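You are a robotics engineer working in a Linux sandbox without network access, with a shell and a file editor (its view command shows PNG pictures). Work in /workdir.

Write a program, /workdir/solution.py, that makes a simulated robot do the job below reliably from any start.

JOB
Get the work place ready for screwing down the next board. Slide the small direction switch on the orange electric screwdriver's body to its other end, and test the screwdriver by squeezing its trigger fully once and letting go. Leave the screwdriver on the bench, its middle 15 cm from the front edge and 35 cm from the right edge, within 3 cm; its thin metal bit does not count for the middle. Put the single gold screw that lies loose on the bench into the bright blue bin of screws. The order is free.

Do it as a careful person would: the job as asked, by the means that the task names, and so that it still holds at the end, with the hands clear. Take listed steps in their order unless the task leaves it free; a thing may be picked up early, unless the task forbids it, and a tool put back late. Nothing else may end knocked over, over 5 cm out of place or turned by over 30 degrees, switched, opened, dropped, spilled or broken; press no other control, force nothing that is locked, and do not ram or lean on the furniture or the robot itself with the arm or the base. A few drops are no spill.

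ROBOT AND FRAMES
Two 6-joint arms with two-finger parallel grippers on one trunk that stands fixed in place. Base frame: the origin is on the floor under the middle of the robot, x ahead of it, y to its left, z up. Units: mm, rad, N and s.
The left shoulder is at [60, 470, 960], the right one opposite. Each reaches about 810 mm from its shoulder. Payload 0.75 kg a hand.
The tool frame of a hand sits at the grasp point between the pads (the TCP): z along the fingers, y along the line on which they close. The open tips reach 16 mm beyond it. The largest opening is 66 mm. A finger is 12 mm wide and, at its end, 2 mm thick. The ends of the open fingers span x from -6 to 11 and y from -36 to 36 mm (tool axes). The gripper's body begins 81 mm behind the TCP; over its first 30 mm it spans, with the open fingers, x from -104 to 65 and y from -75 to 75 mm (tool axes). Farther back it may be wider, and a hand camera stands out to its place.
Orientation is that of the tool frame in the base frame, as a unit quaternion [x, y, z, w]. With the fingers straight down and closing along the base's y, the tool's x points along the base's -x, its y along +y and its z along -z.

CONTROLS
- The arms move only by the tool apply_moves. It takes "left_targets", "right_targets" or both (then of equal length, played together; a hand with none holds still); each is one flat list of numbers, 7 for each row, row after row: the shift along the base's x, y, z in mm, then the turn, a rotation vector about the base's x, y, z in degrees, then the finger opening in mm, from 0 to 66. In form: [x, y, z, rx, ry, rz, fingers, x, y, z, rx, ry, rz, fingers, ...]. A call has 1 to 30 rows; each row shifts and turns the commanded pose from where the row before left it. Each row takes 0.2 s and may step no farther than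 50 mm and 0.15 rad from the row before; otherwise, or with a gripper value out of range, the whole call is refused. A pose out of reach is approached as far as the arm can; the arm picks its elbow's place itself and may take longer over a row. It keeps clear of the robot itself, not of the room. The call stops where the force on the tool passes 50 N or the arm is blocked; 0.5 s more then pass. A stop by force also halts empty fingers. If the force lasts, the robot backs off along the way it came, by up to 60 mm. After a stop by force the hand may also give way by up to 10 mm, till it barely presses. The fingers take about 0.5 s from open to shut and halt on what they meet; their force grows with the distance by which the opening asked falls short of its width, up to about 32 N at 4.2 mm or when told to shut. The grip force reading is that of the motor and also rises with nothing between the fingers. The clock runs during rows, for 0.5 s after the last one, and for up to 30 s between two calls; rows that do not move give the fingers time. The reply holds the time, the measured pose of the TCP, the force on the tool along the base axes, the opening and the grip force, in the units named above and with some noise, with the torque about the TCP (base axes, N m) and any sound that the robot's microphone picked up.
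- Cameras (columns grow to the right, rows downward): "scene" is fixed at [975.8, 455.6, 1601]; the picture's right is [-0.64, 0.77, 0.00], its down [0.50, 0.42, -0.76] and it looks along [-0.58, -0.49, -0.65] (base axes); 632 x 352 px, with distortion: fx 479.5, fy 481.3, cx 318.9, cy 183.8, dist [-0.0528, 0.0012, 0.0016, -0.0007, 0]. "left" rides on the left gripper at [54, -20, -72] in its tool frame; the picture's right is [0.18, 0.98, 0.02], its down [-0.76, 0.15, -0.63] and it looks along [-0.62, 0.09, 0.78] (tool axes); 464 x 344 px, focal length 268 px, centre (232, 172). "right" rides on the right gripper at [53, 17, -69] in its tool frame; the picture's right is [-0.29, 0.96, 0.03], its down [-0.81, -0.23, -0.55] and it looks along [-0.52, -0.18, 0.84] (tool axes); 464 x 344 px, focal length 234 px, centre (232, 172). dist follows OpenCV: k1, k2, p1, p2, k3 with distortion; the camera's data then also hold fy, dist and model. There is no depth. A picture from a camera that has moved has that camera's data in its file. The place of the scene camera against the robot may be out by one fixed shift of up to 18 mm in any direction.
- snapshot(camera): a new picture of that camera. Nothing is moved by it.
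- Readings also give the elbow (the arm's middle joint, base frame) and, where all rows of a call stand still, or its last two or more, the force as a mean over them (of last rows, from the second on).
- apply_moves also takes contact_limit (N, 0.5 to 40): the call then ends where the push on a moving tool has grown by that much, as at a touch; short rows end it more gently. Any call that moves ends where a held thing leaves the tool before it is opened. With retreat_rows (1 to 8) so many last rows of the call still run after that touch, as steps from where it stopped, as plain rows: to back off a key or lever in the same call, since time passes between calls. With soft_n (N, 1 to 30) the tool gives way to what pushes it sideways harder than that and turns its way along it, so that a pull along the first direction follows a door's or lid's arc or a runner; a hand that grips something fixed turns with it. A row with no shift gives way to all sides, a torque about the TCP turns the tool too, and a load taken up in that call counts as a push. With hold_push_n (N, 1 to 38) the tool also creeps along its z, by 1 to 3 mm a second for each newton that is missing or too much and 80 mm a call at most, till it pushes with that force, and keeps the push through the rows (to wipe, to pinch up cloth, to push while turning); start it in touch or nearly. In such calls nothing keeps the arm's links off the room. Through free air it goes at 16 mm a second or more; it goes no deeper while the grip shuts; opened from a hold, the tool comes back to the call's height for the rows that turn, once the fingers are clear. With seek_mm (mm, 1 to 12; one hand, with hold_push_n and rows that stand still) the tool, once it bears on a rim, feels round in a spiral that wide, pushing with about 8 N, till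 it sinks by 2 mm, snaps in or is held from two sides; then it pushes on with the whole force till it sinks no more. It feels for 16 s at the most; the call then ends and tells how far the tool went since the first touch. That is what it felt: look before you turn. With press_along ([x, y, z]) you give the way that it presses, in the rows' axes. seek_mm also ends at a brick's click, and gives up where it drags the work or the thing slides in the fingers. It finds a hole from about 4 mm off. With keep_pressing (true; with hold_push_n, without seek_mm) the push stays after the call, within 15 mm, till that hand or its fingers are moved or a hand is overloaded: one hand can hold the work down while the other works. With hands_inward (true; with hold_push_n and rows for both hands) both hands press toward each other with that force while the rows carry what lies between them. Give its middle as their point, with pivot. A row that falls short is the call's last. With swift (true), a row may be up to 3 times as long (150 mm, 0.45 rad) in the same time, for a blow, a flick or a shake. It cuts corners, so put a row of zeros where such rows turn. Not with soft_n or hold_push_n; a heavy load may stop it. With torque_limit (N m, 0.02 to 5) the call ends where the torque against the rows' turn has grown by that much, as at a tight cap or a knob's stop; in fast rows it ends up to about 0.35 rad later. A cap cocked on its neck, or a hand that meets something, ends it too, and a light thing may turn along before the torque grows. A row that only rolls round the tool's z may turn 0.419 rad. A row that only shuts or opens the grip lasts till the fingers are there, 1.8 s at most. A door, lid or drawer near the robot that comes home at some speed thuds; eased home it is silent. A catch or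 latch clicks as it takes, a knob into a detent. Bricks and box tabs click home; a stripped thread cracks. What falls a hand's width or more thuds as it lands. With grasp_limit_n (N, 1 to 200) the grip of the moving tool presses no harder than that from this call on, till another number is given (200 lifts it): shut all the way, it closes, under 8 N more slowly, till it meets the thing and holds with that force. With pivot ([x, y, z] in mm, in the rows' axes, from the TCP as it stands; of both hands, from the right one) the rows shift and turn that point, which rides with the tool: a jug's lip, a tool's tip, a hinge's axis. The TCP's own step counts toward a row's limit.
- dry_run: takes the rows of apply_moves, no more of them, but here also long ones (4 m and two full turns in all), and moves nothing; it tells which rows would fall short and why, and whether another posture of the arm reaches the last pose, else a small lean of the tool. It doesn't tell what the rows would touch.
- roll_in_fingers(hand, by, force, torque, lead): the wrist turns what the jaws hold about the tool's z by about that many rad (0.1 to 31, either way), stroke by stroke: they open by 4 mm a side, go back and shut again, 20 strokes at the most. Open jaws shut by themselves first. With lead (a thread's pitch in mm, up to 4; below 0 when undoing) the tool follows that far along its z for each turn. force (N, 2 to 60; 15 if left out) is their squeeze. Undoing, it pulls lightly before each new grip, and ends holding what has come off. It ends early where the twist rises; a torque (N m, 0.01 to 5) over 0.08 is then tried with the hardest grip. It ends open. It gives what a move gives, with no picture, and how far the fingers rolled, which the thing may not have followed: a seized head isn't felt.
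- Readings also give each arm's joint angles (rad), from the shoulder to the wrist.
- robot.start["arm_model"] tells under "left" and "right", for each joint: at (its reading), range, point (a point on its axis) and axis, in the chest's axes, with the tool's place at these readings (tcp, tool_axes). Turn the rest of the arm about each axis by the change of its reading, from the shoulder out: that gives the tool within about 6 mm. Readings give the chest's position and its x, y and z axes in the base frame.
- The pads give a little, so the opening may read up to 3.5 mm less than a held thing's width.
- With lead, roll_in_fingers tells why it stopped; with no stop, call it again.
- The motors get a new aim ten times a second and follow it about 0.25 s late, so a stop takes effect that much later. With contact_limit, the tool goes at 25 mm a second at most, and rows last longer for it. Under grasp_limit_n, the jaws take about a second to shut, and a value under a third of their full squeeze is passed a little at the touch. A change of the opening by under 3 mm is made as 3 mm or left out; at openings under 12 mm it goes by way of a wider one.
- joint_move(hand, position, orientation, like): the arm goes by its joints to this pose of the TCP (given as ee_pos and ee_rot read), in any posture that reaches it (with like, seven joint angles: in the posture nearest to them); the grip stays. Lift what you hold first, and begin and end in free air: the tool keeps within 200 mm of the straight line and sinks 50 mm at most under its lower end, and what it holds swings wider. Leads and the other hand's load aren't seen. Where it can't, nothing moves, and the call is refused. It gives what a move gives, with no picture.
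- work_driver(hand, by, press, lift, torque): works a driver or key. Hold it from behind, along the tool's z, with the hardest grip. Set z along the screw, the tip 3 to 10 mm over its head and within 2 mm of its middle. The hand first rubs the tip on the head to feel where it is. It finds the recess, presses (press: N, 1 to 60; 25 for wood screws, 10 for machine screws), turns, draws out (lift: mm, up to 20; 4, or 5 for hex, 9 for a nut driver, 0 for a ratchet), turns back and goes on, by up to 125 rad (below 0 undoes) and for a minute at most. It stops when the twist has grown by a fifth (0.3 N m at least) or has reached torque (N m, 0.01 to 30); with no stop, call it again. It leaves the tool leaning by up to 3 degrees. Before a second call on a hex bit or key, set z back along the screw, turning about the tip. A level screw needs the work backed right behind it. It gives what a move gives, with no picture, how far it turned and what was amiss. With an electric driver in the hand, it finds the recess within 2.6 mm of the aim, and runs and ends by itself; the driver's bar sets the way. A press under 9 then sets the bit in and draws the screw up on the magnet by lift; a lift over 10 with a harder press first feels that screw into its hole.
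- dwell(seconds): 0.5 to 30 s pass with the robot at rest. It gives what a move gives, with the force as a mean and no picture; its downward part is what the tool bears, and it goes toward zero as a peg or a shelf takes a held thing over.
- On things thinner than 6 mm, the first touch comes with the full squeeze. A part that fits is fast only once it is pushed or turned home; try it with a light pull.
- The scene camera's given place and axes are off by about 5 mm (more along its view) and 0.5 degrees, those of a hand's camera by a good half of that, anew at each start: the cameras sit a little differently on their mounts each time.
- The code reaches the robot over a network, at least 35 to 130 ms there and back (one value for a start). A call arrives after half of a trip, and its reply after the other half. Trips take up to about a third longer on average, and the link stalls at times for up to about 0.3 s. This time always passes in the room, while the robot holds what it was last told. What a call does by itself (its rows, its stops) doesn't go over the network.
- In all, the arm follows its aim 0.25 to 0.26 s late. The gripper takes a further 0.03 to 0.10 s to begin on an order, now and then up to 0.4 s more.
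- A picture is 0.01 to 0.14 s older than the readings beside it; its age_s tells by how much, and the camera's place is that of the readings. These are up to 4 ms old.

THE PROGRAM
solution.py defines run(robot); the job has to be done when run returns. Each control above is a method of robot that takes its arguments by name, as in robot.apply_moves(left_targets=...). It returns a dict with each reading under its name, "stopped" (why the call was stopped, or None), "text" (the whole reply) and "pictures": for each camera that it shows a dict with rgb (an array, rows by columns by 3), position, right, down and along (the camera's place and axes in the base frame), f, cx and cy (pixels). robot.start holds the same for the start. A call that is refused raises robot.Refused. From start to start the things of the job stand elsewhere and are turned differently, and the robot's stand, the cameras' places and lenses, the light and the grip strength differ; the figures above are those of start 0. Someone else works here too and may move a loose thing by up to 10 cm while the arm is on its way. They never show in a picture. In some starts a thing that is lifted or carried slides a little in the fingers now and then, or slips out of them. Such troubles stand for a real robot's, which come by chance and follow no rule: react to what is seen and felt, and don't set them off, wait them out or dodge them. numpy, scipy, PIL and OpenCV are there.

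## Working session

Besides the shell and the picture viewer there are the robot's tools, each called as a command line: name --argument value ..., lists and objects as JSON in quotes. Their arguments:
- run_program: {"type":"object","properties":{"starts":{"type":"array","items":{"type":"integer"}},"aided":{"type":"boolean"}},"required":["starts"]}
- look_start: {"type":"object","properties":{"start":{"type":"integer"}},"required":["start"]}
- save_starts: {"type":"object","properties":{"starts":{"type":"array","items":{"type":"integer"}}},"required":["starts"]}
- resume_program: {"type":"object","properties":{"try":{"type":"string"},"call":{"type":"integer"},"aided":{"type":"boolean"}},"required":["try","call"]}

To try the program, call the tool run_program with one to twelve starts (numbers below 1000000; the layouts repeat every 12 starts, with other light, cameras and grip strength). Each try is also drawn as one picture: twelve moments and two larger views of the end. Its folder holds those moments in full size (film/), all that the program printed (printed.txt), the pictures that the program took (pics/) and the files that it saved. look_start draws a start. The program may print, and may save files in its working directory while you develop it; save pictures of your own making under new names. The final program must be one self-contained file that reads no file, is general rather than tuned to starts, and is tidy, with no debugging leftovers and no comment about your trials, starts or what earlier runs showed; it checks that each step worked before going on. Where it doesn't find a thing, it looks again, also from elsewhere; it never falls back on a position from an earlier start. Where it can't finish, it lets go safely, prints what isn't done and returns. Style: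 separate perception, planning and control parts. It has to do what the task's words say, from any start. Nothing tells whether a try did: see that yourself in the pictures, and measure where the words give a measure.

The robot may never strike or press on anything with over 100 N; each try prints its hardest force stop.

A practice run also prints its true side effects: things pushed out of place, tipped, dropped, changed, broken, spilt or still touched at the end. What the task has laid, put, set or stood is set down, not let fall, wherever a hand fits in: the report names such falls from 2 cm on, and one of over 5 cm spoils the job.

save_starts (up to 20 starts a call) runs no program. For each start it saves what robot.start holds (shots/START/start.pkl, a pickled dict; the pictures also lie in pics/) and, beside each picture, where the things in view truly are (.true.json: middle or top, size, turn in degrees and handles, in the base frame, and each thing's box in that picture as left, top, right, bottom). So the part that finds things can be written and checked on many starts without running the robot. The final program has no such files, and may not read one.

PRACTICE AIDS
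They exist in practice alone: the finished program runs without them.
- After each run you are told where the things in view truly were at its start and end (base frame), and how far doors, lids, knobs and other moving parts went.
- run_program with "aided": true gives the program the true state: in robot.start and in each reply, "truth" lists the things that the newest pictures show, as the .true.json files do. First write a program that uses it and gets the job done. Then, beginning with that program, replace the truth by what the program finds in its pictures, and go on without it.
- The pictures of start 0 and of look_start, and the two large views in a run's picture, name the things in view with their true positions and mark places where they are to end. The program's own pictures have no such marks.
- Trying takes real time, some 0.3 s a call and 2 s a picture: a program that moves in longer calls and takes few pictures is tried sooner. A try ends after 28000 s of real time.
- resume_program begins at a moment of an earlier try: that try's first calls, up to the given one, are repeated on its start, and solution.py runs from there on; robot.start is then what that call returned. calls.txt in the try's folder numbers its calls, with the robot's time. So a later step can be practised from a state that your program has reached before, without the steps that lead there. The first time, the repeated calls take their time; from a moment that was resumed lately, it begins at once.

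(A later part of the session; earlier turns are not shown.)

```bash
cd /workdir && cut -c1-170 runs/032_start6003/calls.txt
```

```text
1 3.6 s apply_moves
2 7.9 s apply_moves
3 8.0 s snapshot
4 9.7 s apply_moves
5 9.8 s snapshot
6 11.1 s apply_moves
7 11.3 s snapshot
8 13.6 s apply_moves
9 13.8 s snapshot
10 16.3 s apply_moves
11 16.5 s snapshot
12 19.9 s apply_moves
13 20.0 s snapshot
14 22.7 s apply_moves
15 22.9 s snapshot
16 26.0 s apply_moves
17 26.2 s snapshot
18 32.1 s apply_moves
19 34.2 s apply_moves
20 34.4 s snapshot
21 36.1 s apply_moves
22 36.3 s snapshot
23 38.2 s apply_moves
24 38.4 s snapshot
25 42.3 s apply_moves
26 42.5 s snapshot
27 45.6 s apply_moves
28 45.7 s snapshot
29 47.5 s apply_moves
30 47.6 s snapshot
31 49.8 s apply_moves
32 49.9 s snapshot
33 56.4 s apply_moves
34 56.5 s snapshot
35 59.0 s apply_moves
36 59.2 s snapshot
37 61.4 s apply_moves
38 62.6 s apply_moves
39 64.3 s apply_moves
40 65.3 s apply_moves
41 66.4 s apply_moves
42 67.4 s apply_moves
43 68.5 s apply_moves
44 69.5 s apply_moves
45 70.6 s apply_moves
46 70.7 s snapshot
47 71.8 s apply_moves
48 72.8 s apply_moves
49 73.9 s apply_moves
50 74.9 s apply_moves
51 76.0 s apply_moves
52 77.0 s apply_moves
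53 78.1 s apply_moves
54 79.2 s apply_moves
55 80.2 s apply_moves
56 81.2 s apply_moves
57 83.9 s apply_moves
58 84.9 s apply_moves
59 86.2 s apply_moves
60 87.2 s apply_moves
61 88.9 s apply_moves
62 90.3 s apply_moves
63 91.8 s apply_moves
64 93.2 s apply_moves
65 94.7 s apply_moves
66 96.1 s apply_moves
67 97.6 s apply_moves
68 99.1 s apply_moves
69 100.6 s apply_moves
70 102.0 s apply_moves
71 102.2 s snapshot
72 103.4 s apply_moves
73 104.5 s apply_moves
74 105.9 s apply_moves
75 107.3 s apply_moves
76 107.5 s snapshot
77 109.0 s apply_moves
78 110.6 s apply_moves
79 111.9 s apply_moves
80 112.9 s apply_moves
81 114.0 s apply_moves
82 115.0 s apply_moves
83 115.2 s snapshot
84 116.3 s apply_moves
85 117.3 s apply_moves
86 118.4 s apply_moves
87 119.5 s apply_moves
88 120.5 s apply_moves
89 121.5 s apply_moves
90 122.6 s apply_moves
91 123.6 s apply_moves
92 126.3 s apply_moves
93 128.5 s apply_moves
94 129.6 s apply_moves
95 130.6 s apply_moves
96 131.7 s apply_moves
97 133.5 s apply_moves
98 136.0 s apply_moves
99 138.7 s apply_moves
100 138.9 s snapshot
101 141.4 s apply_moves
102 141.6 s snapshot
103 144.4 s apply_moves
104 147.2 s apply_moves
105 147.4 s snapshot
106 151.1 s apply_moves
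107 152.5 s apply_moves
108 153.8 s apply_moves
109 154.8 s apply_moves
110 155.9 s apply_moves
111 156.0 s snapshot
112 157.2 s apply_moves
113 158.2 s apply_moves
114 159.3 s apply_moves
115 160.4 s apply_moves
116 161.4 s apply_moves
117 162.6 s apply_moves
118 163.6 s apply_moves
119 163.8 s snapshot
120 166.0 s apply_moves
121 167.1 s apply_moves
122 168.1 s apply_moves
123 169.2 s apply_moves
124 170.2 s apply_moves
125 171.6 s apply_moves
126 173.1 s apply_moves
127 174.5 s apply_moves
128 176.1 s apply_moves
129 177.1 s apply_moves
130 178.1 s apply_moves
131 179.2 s apply_moves
132 180.2 s apply_moves
133 181.3 s apply_moves
134 182.3 s apply_moves
135 183.4 s apply_moves
136 184.4 s apply_moves
137 185.5 s apply_moves
138 186.6 s apply_moves
139 187.6 s apply_moves
140 190.9 s apply_moves
141 192.0 s apply_moves
142 193.0 s apply_moves
143 194.1 s apply_moves
144 196.1 s apply_moves
145 199.8 s apply_moves
146 199.9 s snapshot
147 201.1 s apply_moves
148 201.2 s snapshot
149 203.3 s apply_moves
150 204.3 s apply_moves
151 205.6 s apply_moves
152 206.7 s apply_moves
153 207.7 s apply_moves
154 208.7 s apply_moves
155 209.8 s apply_moves
156 210.8 s apply_moves
157 211.0 s snapshot
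158 212.1 s apply_moves
159 213.1 s apply_moves
160 214.2 s apply_moves
161 215.2 s apply_moves
162 216.3 s apply_moves
163 217.3 s apply_moves
164 218.4 s apply_moves
165 219.4 s apply_moves
166 220.5 s apply_moves
167 221.5 s apply_moves
168 222.8 s apply_moves
169 223.8 s apply_moves
170 224.8 s apply_moves
171 225.9 s apply_moves
172 226.9 s apply_moves
173 228.0 s apply_moves
174 229.0 s apply_moves
175 230.1 s apply_moves
176 231.1 s apply_moves
177 232.2 s apply_moves
178 233.2 s apply_moves
179 234.3 s apply_moves
180 235.3 s apply_moves
181 237.2 s apply_moves
182 239.0 s apply_moves
183 240.9 s apply_moves
184 242.7 s apply_moves
185 243.8 s apply_moves
186 245.6 s apply_moves
187 247.1 s apply_moves
188 249.1 s apply_moves
189 250.2 s apply_moves
190 250.3 s snapshot
191 251.4 s apply_moves
192 251.5 s snapshot
193 255.5 s apply_moves
194 256.7 s apply_moves
195 257.8 s apply_moves
196 258.8 s apply_moves
197 259.9 s apply_moves
198 261.0 s apply_moves
199 262.0 s apply_moves
200 263.1 s apply_moves
201 263.2 s snapshot
202 264.3 s apply_moves
203 265.4 s apply_moves
204 266.4 s apply_moves
205 267.5 s apply_moves
206 268.5 s apply_moves
207 269.6 s apply_moves
208 270.6 s apply_moves
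209 270.8 s snapshot
210 274.1 s apply_moves
211 276.1 s apply_moves
212 277.2 s apply_moves
213 278.3 s apply_moves
214 280.6 s apply_moves
215 284.4 s apply_moves
216 284.6 s snapshot
217 287.5 s apply_moves
```

```bash
cd /workdir && python3 -c "
from PIL import Image
d='runs/032_start6003/pics/'
n=['044_left','056_left','087_left','092_left','101_left','121_left']
W=Image.new('RGB',(464*3,344*2))
for i,k in enumerate(n):
    W.paste(Image.open(d+k+'.png').convert('RGB'),((i%3)*464,(i//3)*344))
W.save('/tmp/m6003.png')
" && grep -n "def \|^class " solution.py | sed -n 1,200p
```

```text
28:class StepFailed(Exception):
34:def turn(vector):
39:def turn_vector(matrix):
43:def unit(vector):
47:def heading(angle):
52:def bearing(vector):
56:def wrap(angle, period=2 * np.pi):
60:def at_height(point, z):
64:def level_distance(a, b):
68:def finger_section(rise):
73:class Chain:
76:    def __init__(self, start, side):
89:    def forward(self, angles):
99:    def inverse(self, tcp, tool, angles):
112:class Posture:
115:    def __init__(self, reply, side, chain):
123:    def corrected(self, offsets):
132:class View:
135:    def __init__(self, picture, posture=None):
146:    def project(self, points):
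153:    def rays(self, pixels):
158:    def on_level(self, pixels, z):
163:    def sample(self, image, points):
168:    def sees(self, points):
174:def finger_outline(opening):
184:def measure_mount_shift(view):
191:    def stations(shift):
197:    def contrast(points, outward):
202:    def fit_of(shift):
215:        def misses(trial):
222:def finger_free_pixels(view, tcp, tool):
235:def measure_tint(view):
242:def untinted(rgb, tint):
248:def level_grid(centre, half, pitch=1.0):
254:def bench_texture(view, grid):
266:def match_textures(first, second, search, half=13):
292:class Calibration:
302:    def __init__(self, view, bench_guess):
313:    def offsets(self):
317:    def tint(self):
320:    def learn_camera(self, view):
327:    def aim(self, view):
335:    def adopt(self, view):
340:    def fit(self, views, centre):
348:            def cost(values):
359:    def _pairs(self, views, centre, search):
370:    def _misses(self, values, views, pairs):
379:class Bench:
386:    def point(self, from_front, from_right):
390:    def distances(self, points):
396:def trim_points(view, z):
405:def longest_line(point_sets, origin, angles):
423:def find_bench(views, inside):
440:class Driver:
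455:    def along(self):
459:    def across(self):
462:    def point(self, station, radius=0.0, roll=0.0):
468:def redness(view):
472:def orange_pixels(view):
476:def convex_cover(mask):
481:def solid_patches(mask):
488:def orange_blobs(view):
498:def ring_contrast(view, driver):
507:def guess_driver(view, bench_z):
527:def fit_driver(view, guess):
538:    def posed(values):
541:    def passes(values):
560:        def misses(trial):
576:def collar_in_place(view, driver):
585:def with_knob(view, driver):
605:class Bin:
614:    def corners(self, half_sides, height):
619:    def edge_points(self):
625:    def covers(self, point, margin=0.0):
631:def find_bin(view, bench_z):
652:def linked_patches(mask, counted):
659:def fit_bin(view, outline, bench_z):
660:    def posed(values):
663:    def misses(values):
685:class Screw:
693:class BenchMap:
698:    def __init__(self, view, bench, bench_z):
713:    def specks(self, level):
723:    def lies_alone(self, near, speck):
729:    def as_screw(self, near, speck):
744:def find_screws(view, bench, bench_z):
756:def ranked_places(screws):
758:    def evidence(screw):
779:def hand_axes(yaw, nod=0.0, rock=0.0):
785:def stretch(chain, tip, tool):
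793:def leaned_into_reach(chain, tip, tool):
803:def pulled_into_reach(chain, tip, tool, limit=FULL_STRETCH):
810:def viewpoint(chain, calibration, target, height, yaw, nod):
823:def straight_path(chain, start, end, stride, swing=0.12):
826:    def twist_and_lean(tip, tool):
839:def above(tip, tool, z):
844:def reachable_tool(chain, tip, choices):
853:def astride(chain, driver, centre):
859:def body_grip(chain, driver):
863:def trigger_grip(chain, driver):
868:def switch_opening(side):
873:def switch_grip(chain, driver, side):
887:def finger_gap(tip, tool, opening, points):
894:def screw_pinch(chain, screw, box):
917:def bin_release(chain, box):
928:class Arm:
935:    def __init__(self, robot, side):
945:    def pose(self):
951:    def tip(self):
955:    def bench_z(self):
959:    def push(self):
964:    def holding(self):
967:    def look(self, learn=False):
974:    def look_at(self, target, height, yaw=0.0, nod=0.0, learn=False):
979:    def _send(self, steps, **options):
985:    def _follow(self, angle_path):
992:    def move(self, tip, tool, stride=30.0):
1001:    def _free_shoulder(self):
1008:    def rise_to(self, z):
1017:    def travel(self, tip, tool):
1026:    def carry(self, tip, tool, least=1.0):
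1036:    def park(self):
1039:    def lower_to(self, tip, tool):
1056:    def touch_down(self, tip, tool, force):
1076:    def set_fingers(self, opening, rate=WIDE_OPEN, shift=np.zeros(3)):
1087:    def draw_shut(self, way, least):
1097:    def let_go(self):
1111:def scene_view(robot):
1115:def survey_views(arm, centre, looks):
1122:class DriverWork:
1134:    def __init__(self, arm):
1138:    def survey(self):
1151:    def search(self):
1165:    def locate(self):
1180:    def hover(self, grip):
1191:    def straddle(self, grip):
1197:    def place(self):
1207:    def carry_by(self, shift):
1223:    def switch_over(self):
1238:    def switched(self):
1245:    def test_trigger(self):
1256:class ScrewWork:
1264:    def __init__(self, arm, bench):
1268:    def survey(self):
1281:    def spot(self, from_front, y):
1286:    def screws_in(self, view):
1292:    def sweep(self, height, rows, columns):
1297:    def locate_bin(self):
1313:    def locate_screw(self):
1327:    def pick_up(self, screw):
1341:    def bring_over_bin(self):
1358:    def put_away(self):
1373:def attempt(arm, step, tries=5):
1390:def run(robot):
```

View /tmp/m6003.png

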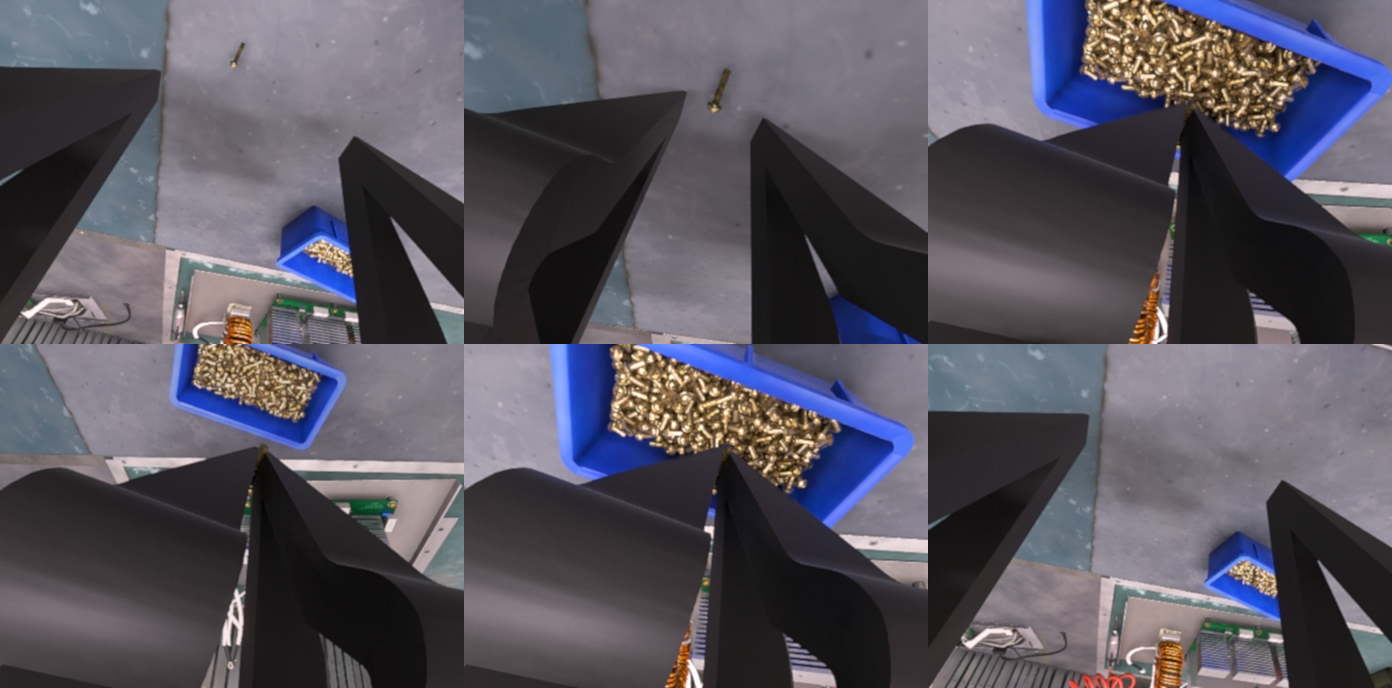

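View /workdir/runs/032_start6003/film.png

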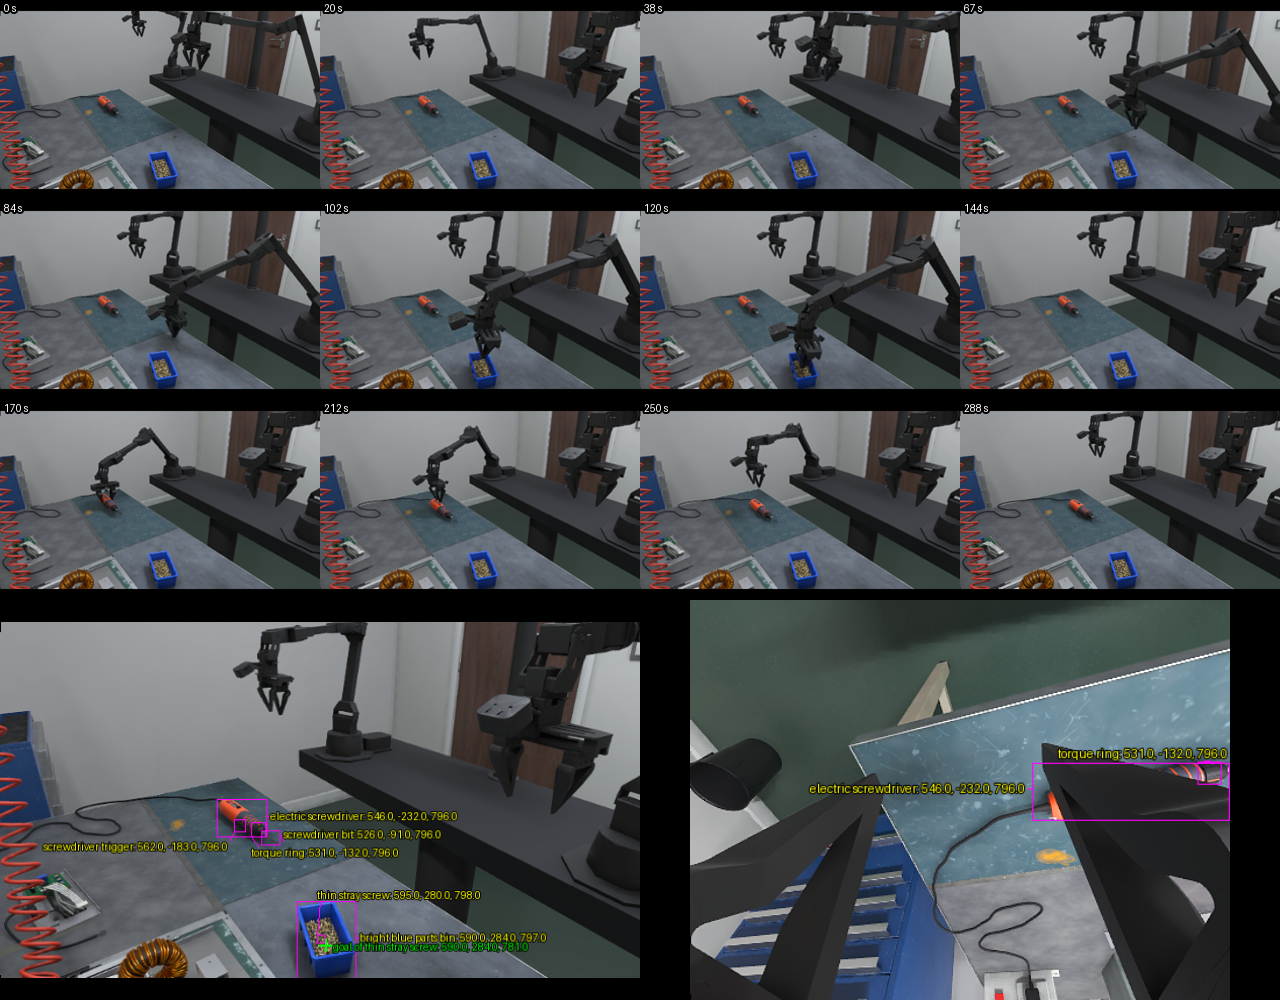

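```bash
cd /workdir && for d in runs/032_*; do echo "$d: $(cat $d/printed.txt | tr '\n' ' ') calls=$(wc -l < $d/calls.txt) same=$(cmp -s $d/solution.py solution.py && echo yes || echo no)"; done; grep -n -i "open(\|truth\|pickle\|imwrite\|\.save(\|np\.load" solution.py; python3 -m py_compile solution.py && sed -n 1325,1407p solution.py
```

```text
runs/032_start10807: The job is done.  calls=182 same=yes
runs/032_start12008: The job is done.  calls=185 same=yes
runs/032_start13209: The job is done.  calls=186 same=yes
runs/032_start14410: The job is done.  calls=190 same=yes
runs/032_start15611: The job is done.  calls=186 same=yes
runs/032_start2400: The job is done.  calls=193 same=yes
runs/032_start3601: The job is done.  calls=181 same=yes
runs/032_start4802: The job is done.  calls=190 same=yes
runs/032_start6003: The job is done.  calls=217 same=yes
runs/032_start7204: The job is done.  calls=193 same=yes
runs/032_start8405: The job is done.  calls=185 same=yes
runs/032_start9606: The job is done.  calls=184 same=yes
            self.leads = ranked_places(self.screws_in(view))

    def pick_up(self, screw):
        arm = self.arm
        tip, tool, opening = screw_pinch(arm.chain, screw, self.box)
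        arm.set_fingers(opening)
        arm.travel(above(tip, tool, tip[2] + 25), tool)
        seen = [s for s in self.screws_in(arm.look()) if level_distance(s.centre, screw.centre) < 8]
        if not seen:
            raise StepFailed("the screw was no longer where it had been seen")
        if not arm.touch_down(tip + seen[0].centre - screw.centre, tool, 4):
            raise StepFailed("the fingers did not come down on the bench beside the screw")
        arm.set_fingers(0, rate=6)
        if not arm.holding:
            raise StepFailed("the fingers missed the screw")

    def bring_over_bin(self):
        arm = self.arm
        over_rim = arm.bench_z + Bin.HEIGHT + 19
        arm.rise_to(over_rim)
        for go in (arm.carry, arm.travel, arm.travel):
            tip, tool = bin_release(arm.chain, self.box)
            go(above(tip, tool, over_rim), tool)
            if not (arm.holding or self.box.covers(arm.tip, -15)):
                self.leads.insert(0, at_height(arm.tip, arm.bench_z))
                raise StepFailed("the screw slipped out of the fingers")
            seen = find_bin(arm.look(), arm.bench_z)
            if seen is not None and level_distance(seen.foot, self.box.foot) < 15:
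                self.box = seen
                return
            self.locate_bin()
        raise StepFailed("the bin was no longer where it had been seen")

    def put_away(self):
        arm = self.arm
        self.locate_bin()
        self.pick_up(self.locate_screw())
        self.bring_over_bin()
        arm.lower_to(*bin_release(arm.chain, self.box))
        if arm.tip[2] > arm.bench_z + Bin.HEAP + 10:
            raise StepFailed("the fingers did not get down into the bin")
        arm.set_fingers(14)
        arm.let_go()
        for place in (self.leads[0], self.box.foot):
            if any(screw.score > Screw.SURE for screw in self.screws_in(arm.look_at(place, 140))):
                raise StepFailed("a screw still lies on the bench")


def attempt(arm, step, tries=5):
    """Runs a step till it works, letting go safely after each failure. Gives None if it worked,
    else the last trouble."""
    trouble = None
    for _ in range(tries):
        try:
            step()
            return None
        except (StepFailed, arm.robot.Refused) as error:
            trouble = str(error)
        except (ValueError, cv2.error):
            trouble = "a picture could not be made sense of"
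        with suppress(arm.robot.Refused):
            arm.let_go()
    return trouble


def run(robot):
    left, right = Arm(robot, "left"), Arm(robot, "right")
    driver_work = DriverWork(right)
    troubles = {"the whole job": attempt(left, left.park) or attempt(right, driver_work.survey, 3)}
    if driver_work.bench is not None:
        # The screw goes first, so that it has time to settle among the others.
        screw_work = ScrewWork(left, driver_work.bench)
        troubles["putting the screw into the bin"] = (attempt(right, right.park)
                                                      or attempt(left, screw_work.survey, 3)
                                                      or attempt(left, screw_work.put_away))
        troubles["taking the left hand clear"] = attempt(left, left.park)
        attempt(right, driver_work.place)       # the arm reaches it well there; checked last
        troubles["sliding the switch"] = attempt(right, driver_work.switch_over)
        troubles["testing the trigger"] = attempt(right, driver_work.test_trigger)
        troubles["laying the screwdriver at its place"] = attempt(right, driver_work.place)
    troubles["taking the right hand clear"] = attempt(right, right.park)
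    undone = [f"Not done: {what} ({trouble})." for what, trouble in troubles.items() if trouble]
    print("\n".join(undone) or "The job is done.")
```

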